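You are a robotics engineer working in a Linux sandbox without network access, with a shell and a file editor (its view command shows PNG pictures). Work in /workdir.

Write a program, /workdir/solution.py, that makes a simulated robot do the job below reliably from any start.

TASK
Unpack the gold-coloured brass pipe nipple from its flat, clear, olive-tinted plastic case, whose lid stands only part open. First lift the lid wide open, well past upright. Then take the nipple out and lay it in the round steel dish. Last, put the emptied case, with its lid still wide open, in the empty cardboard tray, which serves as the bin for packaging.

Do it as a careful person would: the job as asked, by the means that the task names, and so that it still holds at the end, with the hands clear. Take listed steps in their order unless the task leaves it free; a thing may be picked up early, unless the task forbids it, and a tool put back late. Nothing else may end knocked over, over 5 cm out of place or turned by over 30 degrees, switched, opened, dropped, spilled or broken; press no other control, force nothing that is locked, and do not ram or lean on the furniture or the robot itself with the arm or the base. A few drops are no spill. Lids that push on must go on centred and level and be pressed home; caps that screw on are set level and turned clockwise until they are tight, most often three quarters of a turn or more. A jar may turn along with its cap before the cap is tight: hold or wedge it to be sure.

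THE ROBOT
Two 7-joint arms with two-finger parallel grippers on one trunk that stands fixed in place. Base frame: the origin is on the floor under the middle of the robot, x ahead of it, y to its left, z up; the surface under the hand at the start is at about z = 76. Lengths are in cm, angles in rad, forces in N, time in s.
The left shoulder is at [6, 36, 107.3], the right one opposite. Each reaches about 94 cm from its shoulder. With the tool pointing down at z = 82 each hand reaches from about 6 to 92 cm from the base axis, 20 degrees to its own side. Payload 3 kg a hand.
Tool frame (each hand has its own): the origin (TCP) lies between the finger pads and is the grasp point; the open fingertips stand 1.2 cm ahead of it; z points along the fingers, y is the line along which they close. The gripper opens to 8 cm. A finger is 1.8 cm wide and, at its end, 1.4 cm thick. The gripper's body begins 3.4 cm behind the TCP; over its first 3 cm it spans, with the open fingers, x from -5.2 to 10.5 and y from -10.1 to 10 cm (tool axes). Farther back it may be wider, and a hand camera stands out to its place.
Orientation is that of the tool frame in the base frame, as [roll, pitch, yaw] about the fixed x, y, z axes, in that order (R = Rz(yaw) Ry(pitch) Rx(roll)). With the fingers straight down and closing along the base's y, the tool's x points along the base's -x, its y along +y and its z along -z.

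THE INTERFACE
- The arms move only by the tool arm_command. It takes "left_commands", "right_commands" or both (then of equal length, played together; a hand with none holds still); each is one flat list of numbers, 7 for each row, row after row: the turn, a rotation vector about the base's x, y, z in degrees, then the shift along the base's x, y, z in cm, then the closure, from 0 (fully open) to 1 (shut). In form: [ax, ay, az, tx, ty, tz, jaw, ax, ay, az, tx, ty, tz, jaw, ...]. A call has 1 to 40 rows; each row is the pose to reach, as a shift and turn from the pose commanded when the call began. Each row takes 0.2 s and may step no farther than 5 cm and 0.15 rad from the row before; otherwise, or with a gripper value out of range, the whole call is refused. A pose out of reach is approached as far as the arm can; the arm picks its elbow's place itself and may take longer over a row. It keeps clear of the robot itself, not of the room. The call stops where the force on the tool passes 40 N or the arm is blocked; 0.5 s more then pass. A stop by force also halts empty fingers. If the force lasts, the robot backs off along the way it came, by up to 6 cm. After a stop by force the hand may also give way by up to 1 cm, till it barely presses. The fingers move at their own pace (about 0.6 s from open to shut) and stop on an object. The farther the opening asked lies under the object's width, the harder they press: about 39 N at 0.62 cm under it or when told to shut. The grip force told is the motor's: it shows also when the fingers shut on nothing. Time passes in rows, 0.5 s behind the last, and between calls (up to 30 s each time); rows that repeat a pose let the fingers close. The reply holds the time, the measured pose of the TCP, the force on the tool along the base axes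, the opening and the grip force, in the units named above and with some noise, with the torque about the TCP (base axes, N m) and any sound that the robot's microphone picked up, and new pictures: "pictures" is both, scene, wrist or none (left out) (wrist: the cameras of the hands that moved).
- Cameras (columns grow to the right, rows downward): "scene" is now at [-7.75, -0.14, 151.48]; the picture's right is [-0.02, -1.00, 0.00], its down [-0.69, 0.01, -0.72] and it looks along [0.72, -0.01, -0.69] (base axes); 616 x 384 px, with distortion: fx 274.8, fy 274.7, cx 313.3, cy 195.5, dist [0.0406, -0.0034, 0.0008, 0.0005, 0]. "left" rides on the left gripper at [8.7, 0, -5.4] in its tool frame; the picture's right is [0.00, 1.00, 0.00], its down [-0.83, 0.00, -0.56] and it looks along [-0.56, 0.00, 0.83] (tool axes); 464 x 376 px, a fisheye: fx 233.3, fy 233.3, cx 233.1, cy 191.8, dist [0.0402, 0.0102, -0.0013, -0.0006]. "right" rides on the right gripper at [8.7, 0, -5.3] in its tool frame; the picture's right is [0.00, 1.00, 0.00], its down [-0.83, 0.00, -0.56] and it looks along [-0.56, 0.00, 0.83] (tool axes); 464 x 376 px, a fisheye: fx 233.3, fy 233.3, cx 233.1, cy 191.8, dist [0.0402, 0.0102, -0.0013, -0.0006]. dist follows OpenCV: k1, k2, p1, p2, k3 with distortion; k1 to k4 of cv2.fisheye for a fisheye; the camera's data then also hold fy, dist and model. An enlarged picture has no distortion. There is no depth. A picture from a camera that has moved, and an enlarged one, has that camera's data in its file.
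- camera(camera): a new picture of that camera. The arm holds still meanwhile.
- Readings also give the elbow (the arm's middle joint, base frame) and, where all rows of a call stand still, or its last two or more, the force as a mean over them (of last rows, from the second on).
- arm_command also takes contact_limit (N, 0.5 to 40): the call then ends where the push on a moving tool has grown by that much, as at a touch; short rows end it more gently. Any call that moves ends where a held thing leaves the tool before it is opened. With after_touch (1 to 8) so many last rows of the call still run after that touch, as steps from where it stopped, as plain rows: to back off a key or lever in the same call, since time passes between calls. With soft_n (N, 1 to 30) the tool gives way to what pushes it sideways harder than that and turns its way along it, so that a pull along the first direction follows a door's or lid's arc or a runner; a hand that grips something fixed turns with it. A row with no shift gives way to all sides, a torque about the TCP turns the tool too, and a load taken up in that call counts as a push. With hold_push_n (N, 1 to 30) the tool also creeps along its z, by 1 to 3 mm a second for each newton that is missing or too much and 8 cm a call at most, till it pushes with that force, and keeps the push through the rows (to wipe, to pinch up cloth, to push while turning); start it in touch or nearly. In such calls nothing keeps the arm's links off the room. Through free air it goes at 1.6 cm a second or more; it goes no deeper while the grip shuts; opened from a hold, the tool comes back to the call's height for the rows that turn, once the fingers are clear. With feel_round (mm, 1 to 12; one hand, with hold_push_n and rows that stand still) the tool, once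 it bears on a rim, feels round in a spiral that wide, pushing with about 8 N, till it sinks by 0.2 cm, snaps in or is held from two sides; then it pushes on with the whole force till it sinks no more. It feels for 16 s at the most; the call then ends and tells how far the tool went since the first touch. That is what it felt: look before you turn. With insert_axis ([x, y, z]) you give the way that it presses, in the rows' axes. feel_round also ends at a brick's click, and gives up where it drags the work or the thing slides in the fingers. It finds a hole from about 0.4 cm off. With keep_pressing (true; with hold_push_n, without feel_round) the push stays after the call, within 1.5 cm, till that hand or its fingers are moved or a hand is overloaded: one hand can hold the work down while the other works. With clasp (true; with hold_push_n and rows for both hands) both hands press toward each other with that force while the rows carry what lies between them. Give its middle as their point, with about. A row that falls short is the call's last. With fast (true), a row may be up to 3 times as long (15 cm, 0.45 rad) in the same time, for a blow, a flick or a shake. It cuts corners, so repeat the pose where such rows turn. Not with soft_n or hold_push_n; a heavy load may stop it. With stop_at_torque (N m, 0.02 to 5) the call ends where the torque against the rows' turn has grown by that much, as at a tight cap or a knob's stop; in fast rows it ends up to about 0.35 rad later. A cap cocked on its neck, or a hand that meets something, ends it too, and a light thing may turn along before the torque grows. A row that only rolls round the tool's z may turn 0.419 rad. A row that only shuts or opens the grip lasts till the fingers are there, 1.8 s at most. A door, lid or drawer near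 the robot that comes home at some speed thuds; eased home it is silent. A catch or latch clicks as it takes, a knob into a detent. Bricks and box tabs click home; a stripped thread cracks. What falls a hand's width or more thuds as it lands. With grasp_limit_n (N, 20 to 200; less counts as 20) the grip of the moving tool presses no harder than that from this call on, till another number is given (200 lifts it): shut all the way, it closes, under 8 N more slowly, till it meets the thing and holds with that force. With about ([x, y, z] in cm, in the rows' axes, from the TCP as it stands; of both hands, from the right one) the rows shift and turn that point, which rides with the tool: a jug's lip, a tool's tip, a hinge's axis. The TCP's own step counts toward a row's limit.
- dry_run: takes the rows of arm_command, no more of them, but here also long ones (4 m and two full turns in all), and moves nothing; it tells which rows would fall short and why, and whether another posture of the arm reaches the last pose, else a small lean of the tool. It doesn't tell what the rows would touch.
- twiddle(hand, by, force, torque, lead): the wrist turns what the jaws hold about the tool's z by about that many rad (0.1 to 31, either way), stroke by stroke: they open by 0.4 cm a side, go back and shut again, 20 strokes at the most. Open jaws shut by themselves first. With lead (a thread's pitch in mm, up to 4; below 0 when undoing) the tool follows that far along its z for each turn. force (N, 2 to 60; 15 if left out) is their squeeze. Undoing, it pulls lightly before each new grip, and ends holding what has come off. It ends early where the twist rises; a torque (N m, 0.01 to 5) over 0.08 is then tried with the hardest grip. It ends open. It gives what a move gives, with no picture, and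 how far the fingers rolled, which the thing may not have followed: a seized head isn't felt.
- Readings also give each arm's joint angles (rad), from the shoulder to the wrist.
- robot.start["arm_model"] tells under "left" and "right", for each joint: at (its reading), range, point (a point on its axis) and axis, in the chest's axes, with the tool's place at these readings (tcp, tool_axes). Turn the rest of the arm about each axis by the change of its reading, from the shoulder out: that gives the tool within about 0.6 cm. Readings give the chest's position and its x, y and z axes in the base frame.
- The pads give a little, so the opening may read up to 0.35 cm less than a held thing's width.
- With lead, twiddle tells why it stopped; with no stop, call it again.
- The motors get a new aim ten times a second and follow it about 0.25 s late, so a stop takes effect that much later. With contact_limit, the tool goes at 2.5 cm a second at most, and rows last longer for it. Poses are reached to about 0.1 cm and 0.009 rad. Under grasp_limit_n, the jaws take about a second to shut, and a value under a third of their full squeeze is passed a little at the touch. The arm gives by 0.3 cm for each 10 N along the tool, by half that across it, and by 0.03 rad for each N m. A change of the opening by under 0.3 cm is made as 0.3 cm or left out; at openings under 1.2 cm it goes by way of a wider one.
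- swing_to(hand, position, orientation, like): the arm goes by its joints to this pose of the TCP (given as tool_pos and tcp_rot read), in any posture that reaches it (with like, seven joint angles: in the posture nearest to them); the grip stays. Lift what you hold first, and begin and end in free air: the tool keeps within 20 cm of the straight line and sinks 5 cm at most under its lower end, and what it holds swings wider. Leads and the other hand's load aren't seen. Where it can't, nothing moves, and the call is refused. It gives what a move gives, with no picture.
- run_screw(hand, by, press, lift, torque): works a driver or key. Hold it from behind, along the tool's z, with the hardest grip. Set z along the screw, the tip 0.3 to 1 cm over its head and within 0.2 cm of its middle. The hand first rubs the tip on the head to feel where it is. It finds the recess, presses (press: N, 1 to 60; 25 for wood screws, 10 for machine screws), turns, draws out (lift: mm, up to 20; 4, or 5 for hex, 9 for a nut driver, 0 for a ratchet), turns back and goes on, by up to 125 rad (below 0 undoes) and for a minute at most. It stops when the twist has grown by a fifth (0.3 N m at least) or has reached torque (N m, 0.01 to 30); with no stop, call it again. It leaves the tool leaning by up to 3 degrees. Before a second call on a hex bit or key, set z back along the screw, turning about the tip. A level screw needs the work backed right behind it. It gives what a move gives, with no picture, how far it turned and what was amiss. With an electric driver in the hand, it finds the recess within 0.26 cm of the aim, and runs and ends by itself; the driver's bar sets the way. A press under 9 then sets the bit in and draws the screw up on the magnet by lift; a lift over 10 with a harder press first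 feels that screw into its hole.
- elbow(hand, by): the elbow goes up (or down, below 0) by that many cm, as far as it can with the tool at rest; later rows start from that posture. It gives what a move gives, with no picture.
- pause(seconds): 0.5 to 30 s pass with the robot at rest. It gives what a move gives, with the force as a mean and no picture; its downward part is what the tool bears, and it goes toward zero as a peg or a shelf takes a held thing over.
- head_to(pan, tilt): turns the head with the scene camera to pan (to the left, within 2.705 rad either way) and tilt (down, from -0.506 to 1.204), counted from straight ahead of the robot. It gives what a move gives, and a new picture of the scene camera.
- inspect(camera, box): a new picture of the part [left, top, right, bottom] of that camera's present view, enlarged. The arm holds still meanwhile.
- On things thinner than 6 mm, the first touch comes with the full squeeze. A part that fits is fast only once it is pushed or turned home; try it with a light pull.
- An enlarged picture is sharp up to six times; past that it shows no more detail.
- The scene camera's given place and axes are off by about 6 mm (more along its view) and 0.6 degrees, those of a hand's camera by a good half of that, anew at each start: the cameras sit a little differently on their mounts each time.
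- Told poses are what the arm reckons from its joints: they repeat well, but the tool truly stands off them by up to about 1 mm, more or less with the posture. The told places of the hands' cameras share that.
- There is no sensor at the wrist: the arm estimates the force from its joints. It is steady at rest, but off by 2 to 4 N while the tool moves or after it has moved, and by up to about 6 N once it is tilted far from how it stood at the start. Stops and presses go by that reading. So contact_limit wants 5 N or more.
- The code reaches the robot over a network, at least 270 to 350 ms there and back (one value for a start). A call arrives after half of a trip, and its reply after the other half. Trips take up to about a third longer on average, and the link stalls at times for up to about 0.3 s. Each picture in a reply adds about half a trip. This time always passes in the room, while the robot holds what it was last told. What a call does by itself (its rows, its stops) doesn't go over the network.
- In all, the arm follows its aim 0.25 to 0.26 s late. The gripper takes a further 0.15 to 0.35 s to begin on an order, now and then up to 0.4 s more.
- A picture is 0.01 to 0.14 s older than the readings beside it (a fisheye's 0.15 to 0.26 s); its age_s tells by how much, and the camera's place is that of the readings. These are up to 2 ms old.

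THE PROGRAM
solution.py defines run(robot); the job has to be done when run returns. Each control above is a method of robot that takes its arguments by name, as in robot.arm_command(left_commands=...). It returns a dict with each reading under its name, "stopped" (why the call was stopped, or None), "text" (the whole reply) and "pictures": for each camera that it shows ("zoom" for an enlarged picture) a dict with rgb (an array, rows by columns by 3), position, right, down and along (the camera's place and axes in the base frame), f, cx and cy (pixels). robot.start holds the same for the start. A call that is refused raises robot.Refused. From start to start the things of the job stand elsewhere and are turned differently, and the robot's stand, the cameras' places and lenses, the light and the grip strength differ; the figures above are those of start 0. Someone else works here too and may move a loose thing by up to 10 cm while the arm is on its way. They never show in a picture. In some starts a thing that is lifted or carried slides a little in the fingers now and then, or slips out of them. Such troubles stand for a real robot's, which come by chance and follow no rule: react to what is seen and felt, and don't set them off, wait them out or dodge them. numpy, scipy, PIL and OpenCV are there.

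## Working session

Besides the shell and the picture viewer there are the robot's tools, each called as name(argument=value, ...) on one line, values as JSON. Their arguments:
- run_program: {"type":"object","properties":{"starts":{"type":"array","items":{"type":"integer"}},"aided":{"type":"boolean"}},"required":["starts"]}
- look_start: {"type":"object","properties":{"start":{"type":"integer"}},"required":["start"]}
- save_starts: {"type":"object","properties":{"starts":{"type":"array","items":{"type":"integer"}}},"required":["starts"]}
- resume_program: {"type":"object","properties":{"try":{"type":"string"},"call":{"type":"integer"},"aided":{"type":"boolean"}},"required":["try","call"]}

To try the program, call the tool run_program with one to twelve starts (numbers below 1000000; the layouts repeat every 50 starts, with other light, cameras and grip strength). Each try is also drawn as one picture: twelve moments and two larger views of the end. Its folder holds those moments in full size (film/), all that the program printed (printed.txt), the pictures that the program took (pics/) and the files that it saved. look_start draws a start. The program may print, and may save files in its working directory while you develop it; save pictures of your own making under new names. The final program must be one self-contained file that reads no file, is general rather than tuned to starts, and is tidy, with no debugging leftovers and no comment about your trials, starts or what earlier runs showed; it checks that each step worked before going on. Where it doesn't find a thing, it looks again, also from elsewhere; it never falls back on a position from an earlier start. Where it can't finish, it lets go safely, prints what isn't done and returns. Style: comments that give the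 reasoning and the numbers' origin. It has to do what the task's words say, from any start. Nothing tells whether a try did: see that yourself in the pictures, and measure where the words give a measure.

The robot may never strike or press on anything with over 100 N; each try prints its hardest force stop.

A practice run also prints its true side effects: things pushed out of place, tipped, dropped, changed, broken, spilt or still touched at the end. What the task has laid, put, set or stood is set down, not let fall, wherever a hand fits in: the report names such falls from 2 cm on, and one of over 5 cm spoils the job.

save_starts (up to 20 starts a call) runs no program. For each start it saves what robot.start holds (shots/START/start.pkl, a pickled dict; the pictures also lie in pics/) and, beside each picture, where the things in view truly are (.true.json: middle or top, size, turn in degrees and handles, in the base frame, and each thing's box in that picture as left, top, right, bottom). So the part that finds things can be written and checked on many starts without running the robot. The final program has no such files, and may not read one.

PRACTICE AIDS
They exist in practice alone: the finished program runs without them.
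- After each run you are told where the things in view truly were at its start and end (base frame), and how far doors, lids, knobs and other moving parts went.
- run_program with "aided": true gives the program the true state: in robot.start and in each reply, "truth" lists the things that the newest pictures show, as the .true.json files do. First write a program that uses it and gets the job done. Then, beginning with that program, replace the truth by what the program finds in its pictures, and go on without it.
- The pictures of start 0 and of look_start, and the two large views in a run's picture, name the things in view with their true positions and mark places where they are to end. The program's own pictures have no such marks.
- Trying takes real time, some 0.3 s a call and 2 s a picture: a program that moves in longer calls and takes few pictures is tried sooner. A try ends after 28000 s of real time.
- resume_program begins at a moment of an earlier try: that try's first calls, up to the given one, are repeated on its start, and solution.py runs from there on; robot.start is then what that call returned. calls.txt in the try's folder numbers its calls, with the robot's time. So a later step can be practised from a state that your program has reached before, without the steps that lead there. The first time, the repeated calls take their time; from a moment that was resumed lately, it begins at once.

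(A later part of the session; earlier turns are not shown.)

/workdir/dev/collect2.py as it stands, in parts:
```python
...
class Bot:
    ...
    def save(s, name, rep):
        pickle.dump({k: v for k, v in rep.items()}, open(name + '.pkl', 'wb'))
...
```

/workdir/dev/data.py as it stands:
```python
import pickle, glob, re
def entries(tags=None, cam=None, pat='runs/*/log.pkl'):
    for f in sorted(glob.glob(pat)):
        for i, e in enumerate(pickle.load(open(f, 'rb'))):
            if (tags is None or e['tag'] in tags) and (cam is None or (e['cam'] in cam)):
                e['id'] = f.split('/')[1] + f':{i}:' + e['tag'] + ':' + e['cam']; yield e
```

View /workdir/pics/overview9.png

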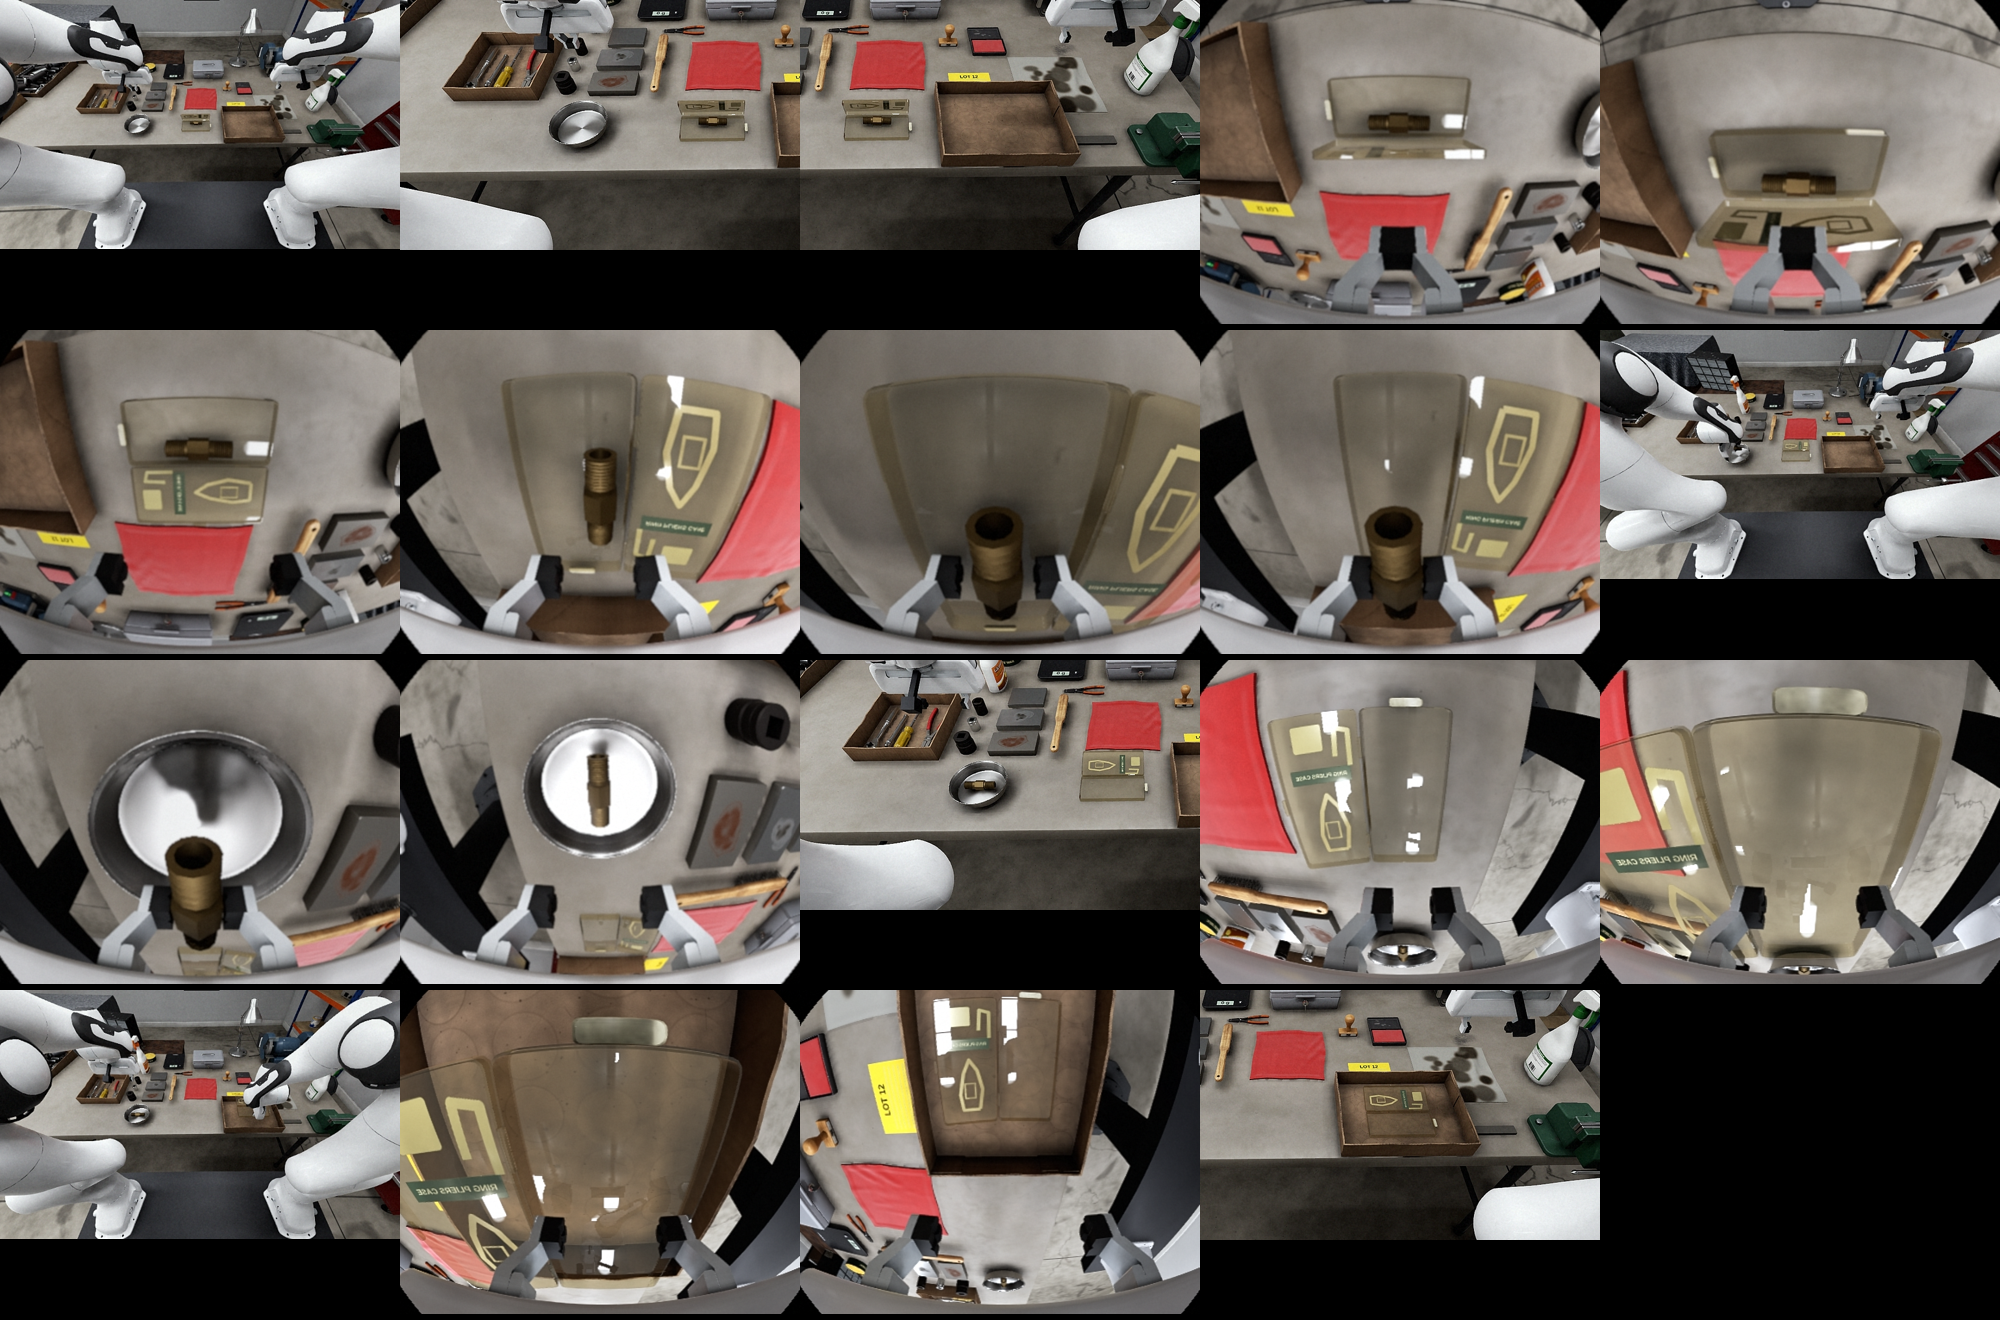

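```bash
cd /workdir && cat > dev/see.py <<'E'
import cv2
import numpy as np
from scipy import fft, optimize
from scipy.spatial.transform import Rotation

BENCH = 76.0
CASE_DEPTH, CASE_LENGTH, CASE_HEIGHT, LID_HEIGHT = 8.2, 17.4, 1.4, 0.9
NIPPLE_LENGTH, NIPPLE_RADIUS = 7.7, 1.15
DISH_RADIUS, DISH_HEIGHT = 7.4, 4.2
TRAY_SIZE, TRAY_HEIGHT = (25.0, 33.0), 5.5

def turn_z(degrees):
    return Rotation.from_euler('z', degrees, degrees=True).as_matrix()

def place(pose, points):
    return np.asarray(points, float) @ turn_z(pose[2]).T + [pose[0], pose[1], BENCH]

def box(xs, ys, zs):
    return np.array([(x, y, z) for x in xs for y in ys for z in zs], float)

def ring(radius, z, corners=32):
    t = np.linspace(0, 2 * np.pi, corners, endpoint=False)
    return np.c_[radius * np.cos(t), radius * np.sin(t), np.full(corners, z)]

def project(pic, points):
    offset = np.asarray(points, float) - pic['position']
    x, y, z = offset @ pic['right'], offset @ pic['down'], offset @ pic['along']
    if pic.get('model') == 'fisheye':
        r = np.hypot(x, y) + 1e-9
        t = np.arctan2(r, z)
        gain = t * np.polyval([*pic['dist'][::-1], 1], t * t) / r
    else:
        z = np.maximum(z, 1e-3)
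        k1, k2 = pic['dist'][:2] if pic.get('model') else (0, 0)
        gain = np.polyval([k2, k1, 1], np.minimum((x * x + y * y) / (z * z), 4)) / z
    return np.stack([pic['cx'] + pic['f'] * x * gain, pic['cy'] + pic.get('fy', pic['f']) * y * gain], -1)

class Plan:
    def __init__(self, pic, middle, half, cell, height=1.0, blockers=()):
        self.eye, self.cell, self.z = np.array(pic['position'], float), cell, BENCH + height
        self.corner = np.array(middle[:2], float) - half
        nx, ny = np.ceil(2 * np.broadcast_to(half, 2) / cell).astype(int)
        grid = np.dstack([*np.meshgrid(self.corner[0] + cell * np.arange(nx), self.corner[1] + cell * np.arange(ny)),
                          np.full((ny, nx), self.z)])
        uv = project(pic, grid).astype(np.float32)
        rows, cols = pic['rgb'].shape[:2]
        self.seen = (uv > 2).all(-1) & (uv < [cols - 3, rows - 3]).all(-1)
        if pic.get('model') == 'fisheye':
            self.seen &= (uv[..., 1] < 0.67 * rows) & (np.hypot(uv[..., 0] - cols / 2, uv[..., 1] - rows / 2) < 0.54 * cols)
        for points in blockers:
            self.seen &= self.draw([(points, 1)]) == 0
        self.rgb = cv2.remap(cv2.GaussianBlur(pic['rgb'].astype(np.float32), (0, 0), 1), uv, None, cv2.INTER_LINEAR)
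        r, g, b = np.log(self.rgb + 4).transpose(2, 0, 1)
        level = lambda v: v - (np.median(v[self.seen]) if self.seen.any() else 0)
        self.olive, self.yellow, self.red, self.bright = level(2 * g - r - b), level(r - b), r - g, level((r + g + b) / 3)
        self.glare = self.rgb.min(-1) > 225
        self.dark = self.rgb.max(-1) < 25

    def draw(self, parts):
        canvas = np.zeros(self.seen.shape, np.uint8)
        for points, tone in parts:
            rays = points - self.eye
            flat = self.eye[:2] + rays[:, :2] * ((self.z - self.eye[2]) / np.minimum(rays[:, 2], -1))[:, None]
            hull = cv2.convexHull(np.round((flat - self.corner) / self.cell * 16).astype(np.int32))
            cv2.fillConvexPoly(canvas, hull, int(255 * tone), cv2.LINE_AA, 4)
        return canvas.astype(np.float32) / 255

    def around(self, parts, margin):
        outside = (self.draw([(points, 1) for points, _ in parts]) == 0).astype(np.uint8)
        return cv2.distanceTransform(outside, cv2.DIST_L2, 3) * self.cell <= margin

def grow(mask, n):
    return cv2.dilate(mask.astype(np.uint8), np.ones((n, n), np.uint8)) > 0

class Case:
    height, margin, reach = 1.0, 1.5, 14
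    steps = (0.4, 0.4, 4, 8)
    @staticmethod
    def look(plan):
        return np.clip(plan.olive, -0.04, 0.25), ~grow(plan.glare | plan.dark | (plan.red > 0.6), 3)
    @staticmethod
    def parts(pose):
        ends, sides = (-CASE_LENGTH / 2, CASE_LENGTH / 2), (-CASE_DEPTH + 0.1, -0.1)
        t = np.radians(pose[3])
        lid = lambda p: np.asarray(p, float) @ [[-np.cos(t), 0, np.sin(t)], [0, 1, 0], [np.sin(t), 0, np.cos(t)]] + [0, 0, CASE_HEIGHT]
        parts = [(box(sides, ends, (0, CASE_HEIGHT)), 0.25)]
        parts += [(box([a], ends, (0, CASE_HEIGHT)), 0.45) for a in sides]
        parts += [(box(sides, [b], (0, CASE_HEIGHT)), 0.45) for b in ends]
        parts.append((lid(box((0.1, CASE_DEPTH - 0.1), ends, (0, LID_HEIGHT))), 0.55))
        parts.append((lid(box((0.6, 6.7), (-3.35, -1.8), [0.7])), 1.0))
        parts.append((lid(box((3.2, 6.0), (-7.4, -5.0), [0.7])), 1.0))
        return [(place(pose, p), tone) for p, tone in parts]

class Nipple:
    height, margin, reach = 1.35, 1.0, 7
    steps = (0.3, 0.3, 4)
    @staticmethod
    def look(plan):
        return np.clip(np.minimum(plan.olive / 0.3, plan.yellow / 0.6), 0, 1), np.ones_like(plan.seen)
    @classmethod
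    def parts(cls, pose):
        rod = lambda r, length: np.vstack([ring(r, s * length / 2, 12) for s in (-1, 1)])[:, ::-1] + [0, 0, cls.height]
        return [(place(pose, rod(1.05, NIPPLE_LENGTH)), 1), (place(pose, rod(1.25, 2.3)), 1)]

class Dish:
    height, margin, reach = 2.0, 1.5, 12
    steps = (0.4, 0.4)
    @staticmethod
    def look(plan):
        return np.clip(plan.bright, -0.6, 0.6), plan.yellow < 0.3
    @staticmethod
    def parts(pose):
        pose = (*pose[:2], 0)
        return [(place(pose, ring(DISH_RADIUS + 1.5, 0)), 0.5), (place(pose, np.vstack([ring(DISH_RADIUS, DISH_HEIGHT), ring(6.5, 0)])), 0.1), (place(pose, ring(6.5, 0.5)), 1)]

class Tray:
    height, margin, reach = 3.0, 3.0, 27
    steps = (0.6, 0.6, 3)
    @staticmethod
    def look(plan):
        return np.clip((plan.red - 0.08) / 0.14, 0, 1), ~grow(plan.dark | (plan.red > 0.75), 3)
    @staticmethod
    def parts(pose):
        x, y = np.array(TRAY_SIZE) / 2
        return [(place(pose, np.vstack([box((-x, x), (-y, y), [TRAY_HEIGHT]), box((0.5 - x, x - 0.5), (0.5 - y, y - 0.5), [0])])), 1)]

def slide(plan, kind, poses):
    feature, usable = kind.look(plan)
    usable = (usable & plan.seen).astype(np.float32)
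    shape = [fft.next_fast_len(n, True) for n in usable.shape]
    image = [fft.rfft2(usable * feature ** k, shape) for k in range(3)]
    found = []
    for pose in poses:
        parts = kind.parts(pose)
        drawn, window = plan.draw(parts), plan.around(parts, kind.margin).astype(np.float32)
        model = [fft.rfft2(window * drawn ** k, shape).conj() for k in range(3)]
        total = lambda i, j: fft.irfft2(image[i] * model[j], shape)
        n = np.maximum(total(0, 0), 1)
        f, t = total(1, 0), total(0, 1)
        cov, vf, vt = total(1, 1) - f * t / n, total(2, 0) - f * f / n, total(0, 2) - t * t / n
        share = n / window.sum()
        score = cov / np.sqrt(np.maximum(vf, 1e-4 * n) * np.maximum(vt, 1e-2 * n)) * np.minimum(share / 0.6, 1)
        peak = np.array(np.unravel_index(score.argmax(), shape))
        shift = ((peak + np.array(shape) // 2) % shape - np.array(shape) // 2)[::-1] * plan.cell
        found.append((score.max(), np.r_[pose[:2] + shift, pose[2:]]))
    return sorted(found, key=lambda f: -f[0])

def refine(plan, kind, pose):
    feature, usable = kind.look(plan)
    window = plan.around(kind.parts(pose), kind.margin)
    used = window & usable & plan.seen
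    if used.sum() < 0.25 * window.sum() or not window.any():
        return 0.0, pose
    f = feature[used] - feature[used].mean()
    def misfit(p):
        t = plan.draw(kind.parts(p))[used]
        t -= t.mean()
        return -f @ t / np.sqrt(max(f @ f, 1e-4 * len(f)) * max(t @ t, 1e-2 * len(f)))
    simplex = np.vstack([pose, pose + np.diag(kind.steps)])
    best = optimize.minimize(misfit, pose, method='Nelder-Mead', options=dict(initial_simplex=simplex, xatol=0.03, fatol=1e-3, maxfev=200))
    return -best.fun * min(used.sum() / window.sum() / 0.5, 1), best.x

def find(pic, kind, middle, spread, shapes, blockers=()):
    cell = kind.reach / 40
    wide = Plan(pic, middle, np.add(spread, kind.reach), cell, kind.height, blockers)
    seeds = slide(wide, kind, [np.r_[middle[:2], shape] for shape in shapes])
    seeds = slide(wide, kind, [pose for _, pose in seeds[:6]])
    score, pose = max((refine(wide, kind, pose) for _, pose in seeds[:3]), key=lambda f: f[0])
    return refine(Plan(pic, pose, kind.reach, cell / 3, kind.height, blockers), kind, pose)
E
cat > dev/t_case.py <<'E'
import sys,time; sys.path.insert(0,'dev')
from data import *; from see import *
import collections
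rng=np.random.default_rng(0)
res=collections.defaultdict(list)
for e in entries(sys.argv[1].split(',')):
    T=e['truth']; lid=T['clear pliers case lid']; tp=np.r_[lid['pivot'][:2], T['clear pliers case']['yaw']%360-180, lid['now']]
    t0=time.time(); off=rng.uniform(-7,7)
    if e['cam']=='zoom': mid,sp=(55,0),(20,50)
    else: mid,sp=tp[:2]+rng.uniform(-3,3,2),10
    s,p=find(e['pic'],Case,mid,sp,[(y+off,l) for y in range(-180,180,15) for l in (70,165)])
    d=p-tp; d[2]=(d[2]+180)%360-180
    print(f"{e['id']:40s} {s:.2f} {np.round(d,2)} {time.time()-t0:.1f}s")
E
python dev/t_case.py surveyL,case_high,case_low | sort -t: -k3,3 -s
```

```text
007_start1:3:case_high:left              0.74 [-3.6000e+00 -1.0000e-02  3.6800e+00  1.2477e+02] 0.5s
007_start2:3:case_high:left              0.59 [  2.63  -3.25 178.4  144.92] 0.3s
007_start3:3:case_high:left              0.68 [ 15.2  -19.84 122.02  41.56] 0.4s
007_start4:3:case_high:left              0.65 [-2.6700e+00 -6.0000e-02 -1.0400e+00  1.2931e+02] 0.3s
007_start5:3:case_high:left              0.64 [ -2.28  -0.88  -0.2  127.84] 0.4s
007_start6:3:case_high:left              0.66 [ -3.02  -0.49  -0.65 129.89] 0.4s
009_start10:3:case_high:left             0.65 [ -2.86  -0.65  -1.07 132.05] 0.3s
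009_start11:3:case_high:left             0.65 [ -2.6   -0.23  -1.8  130.76] 0.3s
009_start12:3:case_high:left             0.66 [ -2.29  -0.42  -0.39 126.34] 0.4s
009_start13:3:case_high:left             0.64 [ -2.61  -0.31  -1.61 130.85] 0.5s
009_start14:3:case_high:left             0.64 [ -2.44  -0.31  -1.11 131.14] 0.4s
009_start7:3:case_high:left              0.64 [ -2.8   -0.24  -0.16 130.16] 0.3s
009_start8:3:case_high:left              0.63 [-2.6500e+00 -5.5000e-01  2.0000e-02  1.3188e+02] 0.3s
009_start9:3:case_high:left              0.67 [ -2.53  -0.19  -0.97 130.11] 0.2s
007_start1:4:case_low:left               0.68 [-3.140e+00  2.000e-02  1.760e+00  7.706e+01] 0.4s
007_start2:4:case_low:left               0.67 [-3.87 -1.05  6.89 70.4 ] 0.4s
007_start3:4:case_low:left               0.66 [0.04 0.03 2.03 5.15] 0.3s
007_start4:4:case_low:left               0.68 [0.02 0.03 1.27 5.37] 0.4s
007_start5:4:case_low:left               0.69 [-1.61 -0.73  0.13 57.5 ] 0.3s
007_start6:4:case_low:left               0.67 [-2.43 -0.2  -0.48 76.39] 0.3s
009_start10:4:case_low:left              0.64 [-0.16 -0.41  1.4   4.34] 0.3s
009_start11:4:case_low:left              0.67 [-2.82 -0.15  2.47 80.29] 0.3s
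009_start12:4:case_low:left              0.65 [ -1.75   3.43 -37.76  84.72] 0.4s
009_start13:4:case_low:left              0.67 [0.04 0.1  1.38 4.  ] 0.4s
009_start14:4:case_low:left              0.69 [-1.88 -0.3  -1.32 86.39] 0.3s
009_start7:4:case_low:left               0.69 [-2.080e+00  8.000e-02 -9.300e-01  8.484e+01] 0.3s
009_start8:4:case_low:left               0.67 [-3.02 -0.53  3.26 79.32] 0.4s
009_start9:4:case_low:left               0.69 [-1.84 -0.28 -1.29 81.97] 0.3s
007_start1:1:surveyL:zoom                0.66 [  -2.45   -0.   -179.3    12.17] 0.8s
007_start2:1:surveyL:zoom                0.67 [-3.2100e+00 -6.0000e-02  1.6200e+00  1.1196e+02] 0.8s
007_start3:1:surveyL:zoom                0.74 [ 1.69  1.4  -0.48 -0.98] 0.6s
007_start4:1:surveyL:zoom                0.70 [-3.000e-01 -3.700e-01 -4.000e-02  1.242e+02] 0.6s
007_start5:1:surveyL:zoom                0.68 [ -0.63   0.15   0.33 126.6 ] 0.6s
007_start6:1:surveyL:zoom                0.71 [ 1.03 -0.93  1.2  -2.97] 0.6s
009_start10:1:surveyL:zoom               0.65 [  0.13  -0.51  -0.41 116.29] 0.4s
009_start11:1:surveyL:zoom               0.71 [ -0.41   0.42   1.65 122.37] 0.4s
009_start12:1:surveyL:zoom               0.71 [ 0.11 -0.42  1.31 -2.86] 0.7s
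009_start13:1:surveyL:zoom               0.75 [ 0.06 -0.09  1.95 -2.4 ] 0.6s
009_start14:1:surveyL:zoom               0.68 [  1.16   0.52   1.52 129.82] 0.7s
009_start7:1:surveyL:zoom                0.71 [  1.25  -0.28   0.49 121.26] 0.7s
009_start8:1:surveyL:zoom                0.66 [ -1.79   0.84  -0.15 115.47] 0.7s
009_start9:1:surveyL:zoom                0.75 [ 0.87 -0.07  1.56 -2.34] 0.8s
```

```bash
cd /workdir && cat > dev/v_case.py <<'E'
import sys,time; sys.path.insert(0,'dev')
from data import *; from see import *
from PIL import Image
rows=[]
for e in entries(sys.argv[1].split(','),pat=sys.argv[2]):
    T=e['truth']; lid=T['clear pliers case lid']; tp=np.r_[lid['pivot'][:2], T['clear pliers case']['yaw']%360-180, lid['now']]
    pl=Plan(e['pic'],tp,14,0.1,1.0)
    f,u=Case.look(pl); d=pl.draw(Case.parts(tp))
    g=lambda v:np.dstack([np.clip(v*255,0,255)]*3)
    F=g((pl.olive+0.05)/0.35); F[~(u&pl.seen)]=(0,0,120)
    rows.append(np.vstack([pl.rgb,F,g((d*0.25+0.05)/0.35),g(pl.bright*0.6+0.6)]).astype(np.uint8))
Image.fromarray(np.hstack(rows[:7])).save('pics/vcase.png')
E
python dev/v_case.py surveyL,case_high,case_low,open_high,empty_low,in_tray,nipple_low runs/009_start9/log.pkl
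```

```text
(no output)
```

View /workdir/pics/vcase.png

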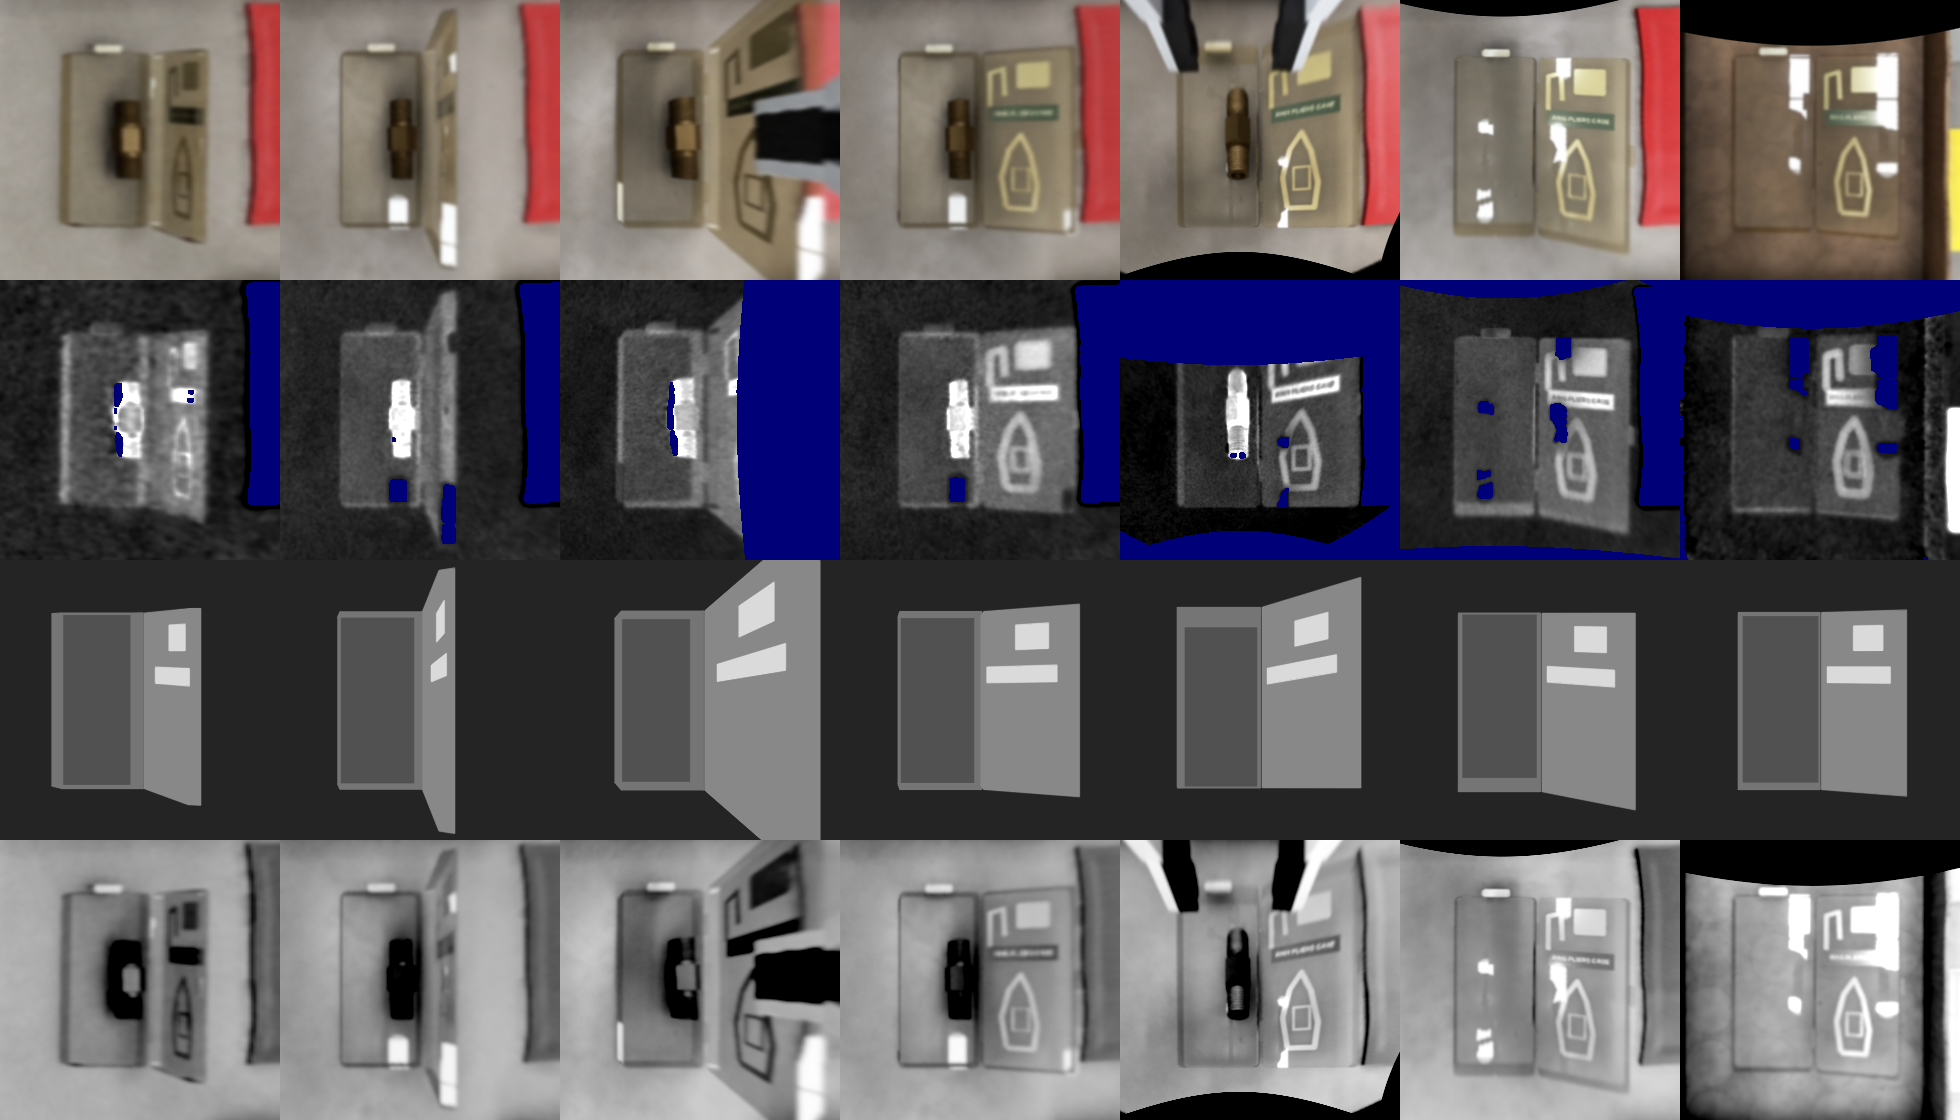

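```bash
cd /workdir && python - <<'E'
s=open('dev/see.py').read()
s=s.replace("""        return np.clip(plan.olive, -0.04, 0.25), ~grow(plan.glare | plan.dark | (plan.red > 0.6), 3)""",
"""        brass = (plan.yellow > 0.4) & (plan.bright < -0.3) & (plan.olive > 0.15)
        return np.clip(plan.olive, -0.04, 0.25), ~grow(plan.glare | plan.dark | brass | (plan.red > 0.5), int(0.3 / plan.cell + 1) * 2 + 1)""")
s=s.replace("t = np.radians(pose[3])","t = np.radians(np.clip(pose[3], 0, 180))")
s=s.replace("""        return [(place(pose, p), tone) for p, tone in parts]
""","""        parts.append((lid(box((0.6, 1.1), (-7.1, -3.4), [0.7])), 0.9))
        outline = np.array([(3.5, -0.3), (1.9, 3.9), (2.4, 6.8), (4.6, 6.8), (4.9, 3.9), (3.5, -0.3)])
        for a, b in zip(outline, outline[1:]):
            parts.append((lid(np.vstack([ring(0.25, 0.7, 4) + [*end, 0] for end in (a, b)])), 0.9))
        return [(place(pose, p), tone) for p, tone in parts]
""")
open('dev/see.py','w').write(s)
s=open('dev/t_case.py').read()
s=s.replace("rng=","np.set_printoptions(suppress=True)\nrng=")
open('dev/t_case.py','w').write(s)
E
python dev/t_case.py surveyL,case_high,case_low,open_high,empty_low,in_tray,surveyL2 | sort -t: -k3,3 -s
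```

```text
007_start1:3:case_high:left              0.85 [ 0.14 -0.15  0.45 -2.31] 0.9s
007_start2:3:case_high:left              0.76 [ 0.47 -0.95  1.53 -5.58] 0.6s
007_start3:3:case_high:left              0.82 [ 0.51  0.01  0.72 -4.37] 0.7s
007_start4:3:case_high:left              0.83 [ 0.46  0.01  0.36 -2.34] 0.7s
007_start5:3:case_high:left              0.85 [ 0.85 -0.82  0.75 -2.88] 0.7s
007_start6:3:case_high:left              0.86 [-0.08 -0.37  0.45 -0.67] 0.8s
009_start10:3:case_high:left             0.81 [ 0.58 -0.65 -0.3  -5.4 ] 0.7s
009_start11:3:case_high:left             0.82 [ 0.41 -0.15  0.63 -2.42] 0.4s
009_start12:3:case_high:left             0.86 [ 0.66 -0.37  0.37 -0.96] 0.6s
009_start13:3:case_high:left             0.83 [ 0.59 -0.34  0.5  -3.75] 0.4s
009_start14:3:case_high:left             0.85 [ 0.53 -0.2   0.04 -2.6 ] 0.4s
009_start7:3:case_high:left              0.86 [ 0.19 -0.15  0.71 -1.63] 0.4s
009_start8:3:case_high:left              0.79 [ 0.38 -0.44  0.79 -3.35] 0.5s
009_start9:3:case_high:left              0.84 [ 0.39 -0.11  0.25 -1.83] 0.5s
007_start1:4:case_low:left               0.83 [-0.22  0.14  0.79  0.96] 0.9s
007_start2:4:case_low:left               0.71 [-0.08 -0.77  2.48  1.33] 0.7s
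007_start3:4:case_low:left               0.76 [ 0.03 -0.06  1.4  -1.55] 0.8s
007_start4:4:case_low:left               0.84 [0.08 0.05 0.89 1.06] 0.9s
007_start5:4:case_low:left               0.79 [ 0.63 -0.69  1.13  3.41] 0.8s
007_start6:4:case_low:left               0.80 [-0.12 -0.09  0.92  0.98] 1.0s
009_start10:4:case_low:left              0.79 [-0.18 -0.43  0.96 -0.67] 0.7s
009_start11:4:case_low:left              0.80 [ 0.08 -0.03  0.82  2.26] 0.8s
009_start12:4:case_low:left              0.74 [ 0.66 -0.26  0.04 -1.5 ] 0.6s
009_start13:4:case_low:left              0.83 [0.03 0.08 1.16 1.22] 0.5s
009_start14:4:case_low:left              0.82 [ 0.24 -0.22  0.74  2.45] 0.8s
009_start7:4:case_low:left               0.81 [-0.    0.2   0.96  5.63] 0.5s
009_start8:4:case_low:left               0.85 [-0.19 -0.42  1.45 -0.55] 0.4s
009_start9:4:case_low:left               0.79 [ 0.35 -0.21  0.55  2.5 ] 0.8s
007_start1:14:empty_low:right            0.92 [-0.17 -0.37  0.58  0.82] 0.6s
007_start2:14:empty_low:right            0.90 [ 0.65 -0.09  0.34  4.71] 0.7s
007_start2:19:empty_low:right            0.90 [ 0.83  0.09 -0.5   3.89] 0.7s
007_start2:24:empty_low:right            0.91 [0.9  0.04 0.28 3.61] 0.6s
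007_start3:14:empty_low:right            0.83 [ 0.15  0.45 -1.09 15.2 ] 0.7s
007_start4:14:empty_low:right            0.93 [ 0.01 -0.2   0.45 -2.96] 0.5s
007_start5:14:empty_low:right            0.90 [-0.04  0.56 -0.15  3.67] 0.7s
007_start6:14:empty_low:right            0.91 [ 0.23 -0.23  0.26  4.71] 0.8s
009_start10:13:empty_low:right           0.84 [ 0.28  0.11 -0.04  1.62] 0.4s
009_start11:13:empty_low:right           0.88 [0.58 0.15 0.96 3.23] 0.5s
009_start12:13:empty_low:right           0.88 [ 0.36  0.66  1.61 16.46] 0.5s
009_start13:13:empty_low:right           0.91 [ 0.04 -0.13  0.36  0.8 ] 0.7s
009_start14:13:empty_low:right           0.88 [ 0.42 -0.49  0.54 -0.32] 0.4s
009_start7:13:empty_low:right            0.87 [ 0.69  0.42  1.07 20.69] 0.4s
009_start8:13:empty_low:right            0.89 [ 0.59  0.51  1.49 17.21] 0.4s
009_start9:13:empty_low:right            0.90 [-0.21  0.45  0.67  2.8 ] 0.6s
007_start1:18:in_tray:right              0.87 [-0.11 -1.06  0.87 -2.94] 0.7s
007_start3:18:in_tray:right              0.87 [ 0.62 -0.64  0.36  5.12] 0.8s
007_start4:18:in_tray:right              0.88 [ 0.18 -0.71  0.71 -4.93] 0.6s
007_start5:18:in_tray:right              0.86 [0.08 0.24 0.12 2.51] 0.8s
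007_start6:18:in_tray:right              0.88 [ 0.51 -0.44  0.09  2.86] 0.9s
009_start10:17:in_tray:right             0.79 [ 0.02 -0.11 -0.12 -2.75] 0.5s
009_start11:17:in_tray:right             0.81 [ 0.4  -0.01  0.58  0.5 ] 0.5s
009_start12:17:in_tray:right             0.82 [0.08 0.69 0.78 5.1 ] 0.7s
009_start13:17:in_tray:right             0.81 [-0.02 -0.14 -0.73 -8.05] 0.6s
009_start14:17:in_tray:right             0.82 [ 0.41 -0.67 -0.09 -4.96] 0.4s
009_start7:17:in_tray:right              0.82 [ 0.48  0.55  0.43 17.36] 0.5s
009_start8:17:in_tray:right              0.81 [0.26 0.5  0.38 4.68] 0.4s
009_start9:17:in_tray:right              0.84 [-0.34  0.34  0.26 21.75] 0.7s
007_start1:5:open_high:left              0.93 [-0.34  0.4   0.12  1.93] 0.7s
007_start2:5:open_high:left              0.89 [ 0.25 -0.3   0.79 20.  ] 0.7s
007_start3:5:open_high:left              0.89 [ 0.17  0.27  1.08 25.37] 0.7s
007_start4:5:open_high:left              0.92 [0.04 0.07 0.37 4.48] 0.8s
007_start5:5:open_high:left              0.91 [ 0.5  -0.55  0.5   6.8 ] 0.7s
007_start6:5:open_high:left              0.92 [-0.28 -0.15  0.33  1.8 ] 0.9s
009_start10:5:open_high:left             0.89 [-0.03 -0.16  0.79 20.71] 0.8s
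009_start11:5:open_high:left             0.90 [0.05 0.11 0.46 6.94] 0.5s
009_start12:5:open_high:left             0.92 [ 0.21 -0.07  0.06  3.05] 0.5s
009_start13:5:open_high:left             0.91 [0.11 0.32 0.7  7.5 ] 0.6s
009_start14:5:open_high:left             0.91 [ 0.3  -0.22  0.06  6.02] 0.7s
009_start7:5:open_high:left              0.91 [-0.33  0.37  0.6   3.52] 0.4s
009_start8:5:open_high:left              0.89 [ 0.33 -0.32  1.38 16.47] 0.4s
009_start9:5:open_high:left              0.91 [ 0.13 -0.11  0.16  4.83] 0.7s
007_start1:1:surveyL:zoom                0.87 [ 0.82  0.06  0.87 -1.24] 1.2s
007_start2:1:surveyL:zoom                0.86 [-0.42 -0.23  0.71 -3.42] 1.0s
007_start3:1:surveyL:zoom                0.87 [ 1.76  1.41 -0.44 -1.02] 0.9s
007_start4:1:surveyL:zoom                0.88 [-0.16 -0.07  1.   -2.89] 1.0s
007_start5:1:surveyL:zoom                0.86 [-0.46  0.2   0.32 -1.35] 1.0s
007_start6:1:surveyL:zoom                0.88 [ 1.09 -1.01  0.75 -2.58] 1.1s
009_start10:1:surveyL:zoom               0.86 [ 2.34 -0.33  0.   -1.97] 1.1s
009_start11:1:surveyL:zoom               0.88 [-0.19  0.38  1.17 -1.8 ] 0.6s
009_start12:1:surveyL:zoom               0.87 [ 0.17 -0.43  1.05 -2.77] 0.8s
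009_start13:1:surveyL:zoom               0.88 [ 0.16 -0.12  1.27 -2.73] 0.6s
009_start14:1:surveyL:zoom               0.88 [ 1.32  0.48  0.86 -1.37] 0.7s
009_start7:1:surveyL:zoom                0.87 [ 1.48 -0.21 -0.01 -2.6 ] 0.6s
009_start8:1:surveyL:zoom                0.86 [ 0.87  0.98  0.66 -2.87] 1.1s
009_start9:1:surveyL:zoom                0.87 [ 0.95 -0.03  1.07 -2.55] 0.8s
007_start1:12:surveyL2:zoom              0.92 [0.73 0.01 0.83 2.96] 1.1s
007_start2:12:surveyL2:zoom              0.90 [-0.51 -0.22  0.82  7.64] 0.8s
007_start3:12:surveyL2:zoom              0.90 [ 1.74  1.41 -0.14  2.27] 1.1s
007_start4:12:surveyL2:zoom              0.89 [-0.24 -0.14  0.11  7.87] 1.2s
007_start5:12:surveyL2:zoom              0.90 [-0.54  0.16 -0.02  3.79] 0.8s
007_start6:12:surveyL2:zoom              0.90 [ 0.95 -1.04 -0.02  5.04] 1.2s
009_start10:12:surveyL2:zoom             0.90 [ 2.21 -0.43 -0.15  1.93] 0.9s
009_start11:12:surveyL2:zoom             0.89 [-0.38  0.29  0.89  5.41] 0.7s
009_start12:12:surveyL2:zoom             0.91 [ 0.06 -0.49  0.94  6.14] 0.6s
009_start13:12:surveyL2:zoom             0.90 [ 0.   -0.2   1.38  5.54] 1.0s
009_start14:12:surveyL2:zoom             0.91 [1.26 0.43 1.13 1.76] 0.6s
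009_start7:12:surveyL2:zoom              0.90 [ 1.34 -0.25 -0.4   4.37] 0.6s
009_start8:12:surveyL2:zoom              0.90 [0.74 1.03 0.13 4.04] 0.6s
009_start9:12:surveyL2:zoom              0.90 [ 0.85 -0.13  1.28  5.26] 0.9s
```

```bash
cd /workdir && python - <<'E'
import sys; sys.path.insert(0,'dev')
from data import *; from see import *
from PIL import Image, ImageDraw
ims=[]
for tag in ['case_high','nipple_low']:
  row=[]
  for e in list(entries([tag]))[:8]:
    p=e['pic']; R=Rotation.from_euler('xyz',e['read']['left_tcp_rot']).as_matrix(); t=np.array(e['read']['left_tool_pos'])
    uv=project(p,t+np.array([[0.9,0,1.2],[-0.9,0,1.2],[0.9,0,-1]])@R.T); print(uv.round(1).tolist(), p['f'],p['cx'],p['cy'])
    im=Image.fromarray(p['rgb']).crop((132,230,332,376)).resize((500,365),Image.LANCZOS); d=ImageDraw.Draw(im)
    for u,v in uv: d.ellipse([(u+.5-132)*2.5-3,(v+.5-230)*2.5-3,(u+.5-132)*2.5+3,(v+.5-230)*2.5+3],fill='lime')
    ims.append(im)
W=Image.new('RGB',(2000,365*4))
for i,im in enumerate(ims): W.paste(im,((i%4)*500,(i//4)*365))
W.save('pics/fing.png')
E
```

```text
[[233.4, 256.7], [233.4, 280.5], [233.6, 302.3]] 233.3 233.1 191.8
[[233.3, 257.8], [233.4, 281.9], [233.4, 304.9]] 233.3 233.1 191.8
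[[233.8, 258.1], [233.7, 281.9], [233.9, 304.5]] 233.3 233.1 191.8
[[233.9, 257.0], [233.8, 280.7], [234.1, 302.6]] 233.3 233.1 191.8
[[232.1, 256.9], [232.2, 280.4], [231.9, 302.3]] 233.3 233.1 191.8
[[233.9, 257.1], [233.8, 280.8], [234.0, 302.7]] 233.3 233.1 191.8
[[232.5, 257.6], [232.6, 281.1], [232.4, 303.1]] 233.3 233.1 191.8
[[232.7, 255.7], [232.8, 279.5], [232.7, 301.1]] 233.3 233.1 191.8
[[232.1, 257.4], [232.2, 281.1], [231.9, 303.0]] 233.3 233.1 191.8
[[232.4, 257.8], [232.5, 281.9], [232.3, 304.7]] 233.3 233.1 191.8
[[233.2, 257.8], [233.2, 281.6], [233.2, 304.1]] 233.3 233.1 191.8
[[232.3, 256.7], [232.4, 280.5], [232.2, 302.4]] 233.3 233.1 191.8
[[232.9, 256.9], [232.9, 280.5], [233.0, 302.5]] 233.3 233.1 191.8
[[234.2, 256.4], [234.2, 280.2], [234.3, 302.0]] 233.3 233.1 191.8
[[233.1, 256.7], [233.1, 280.4], [233.0, 302.1]] 233.3 233.1 191.8
[[233.3, 256.9], [233.3, 280.5], [233.4, 302.3]] 233.3 233.1 191.8
```

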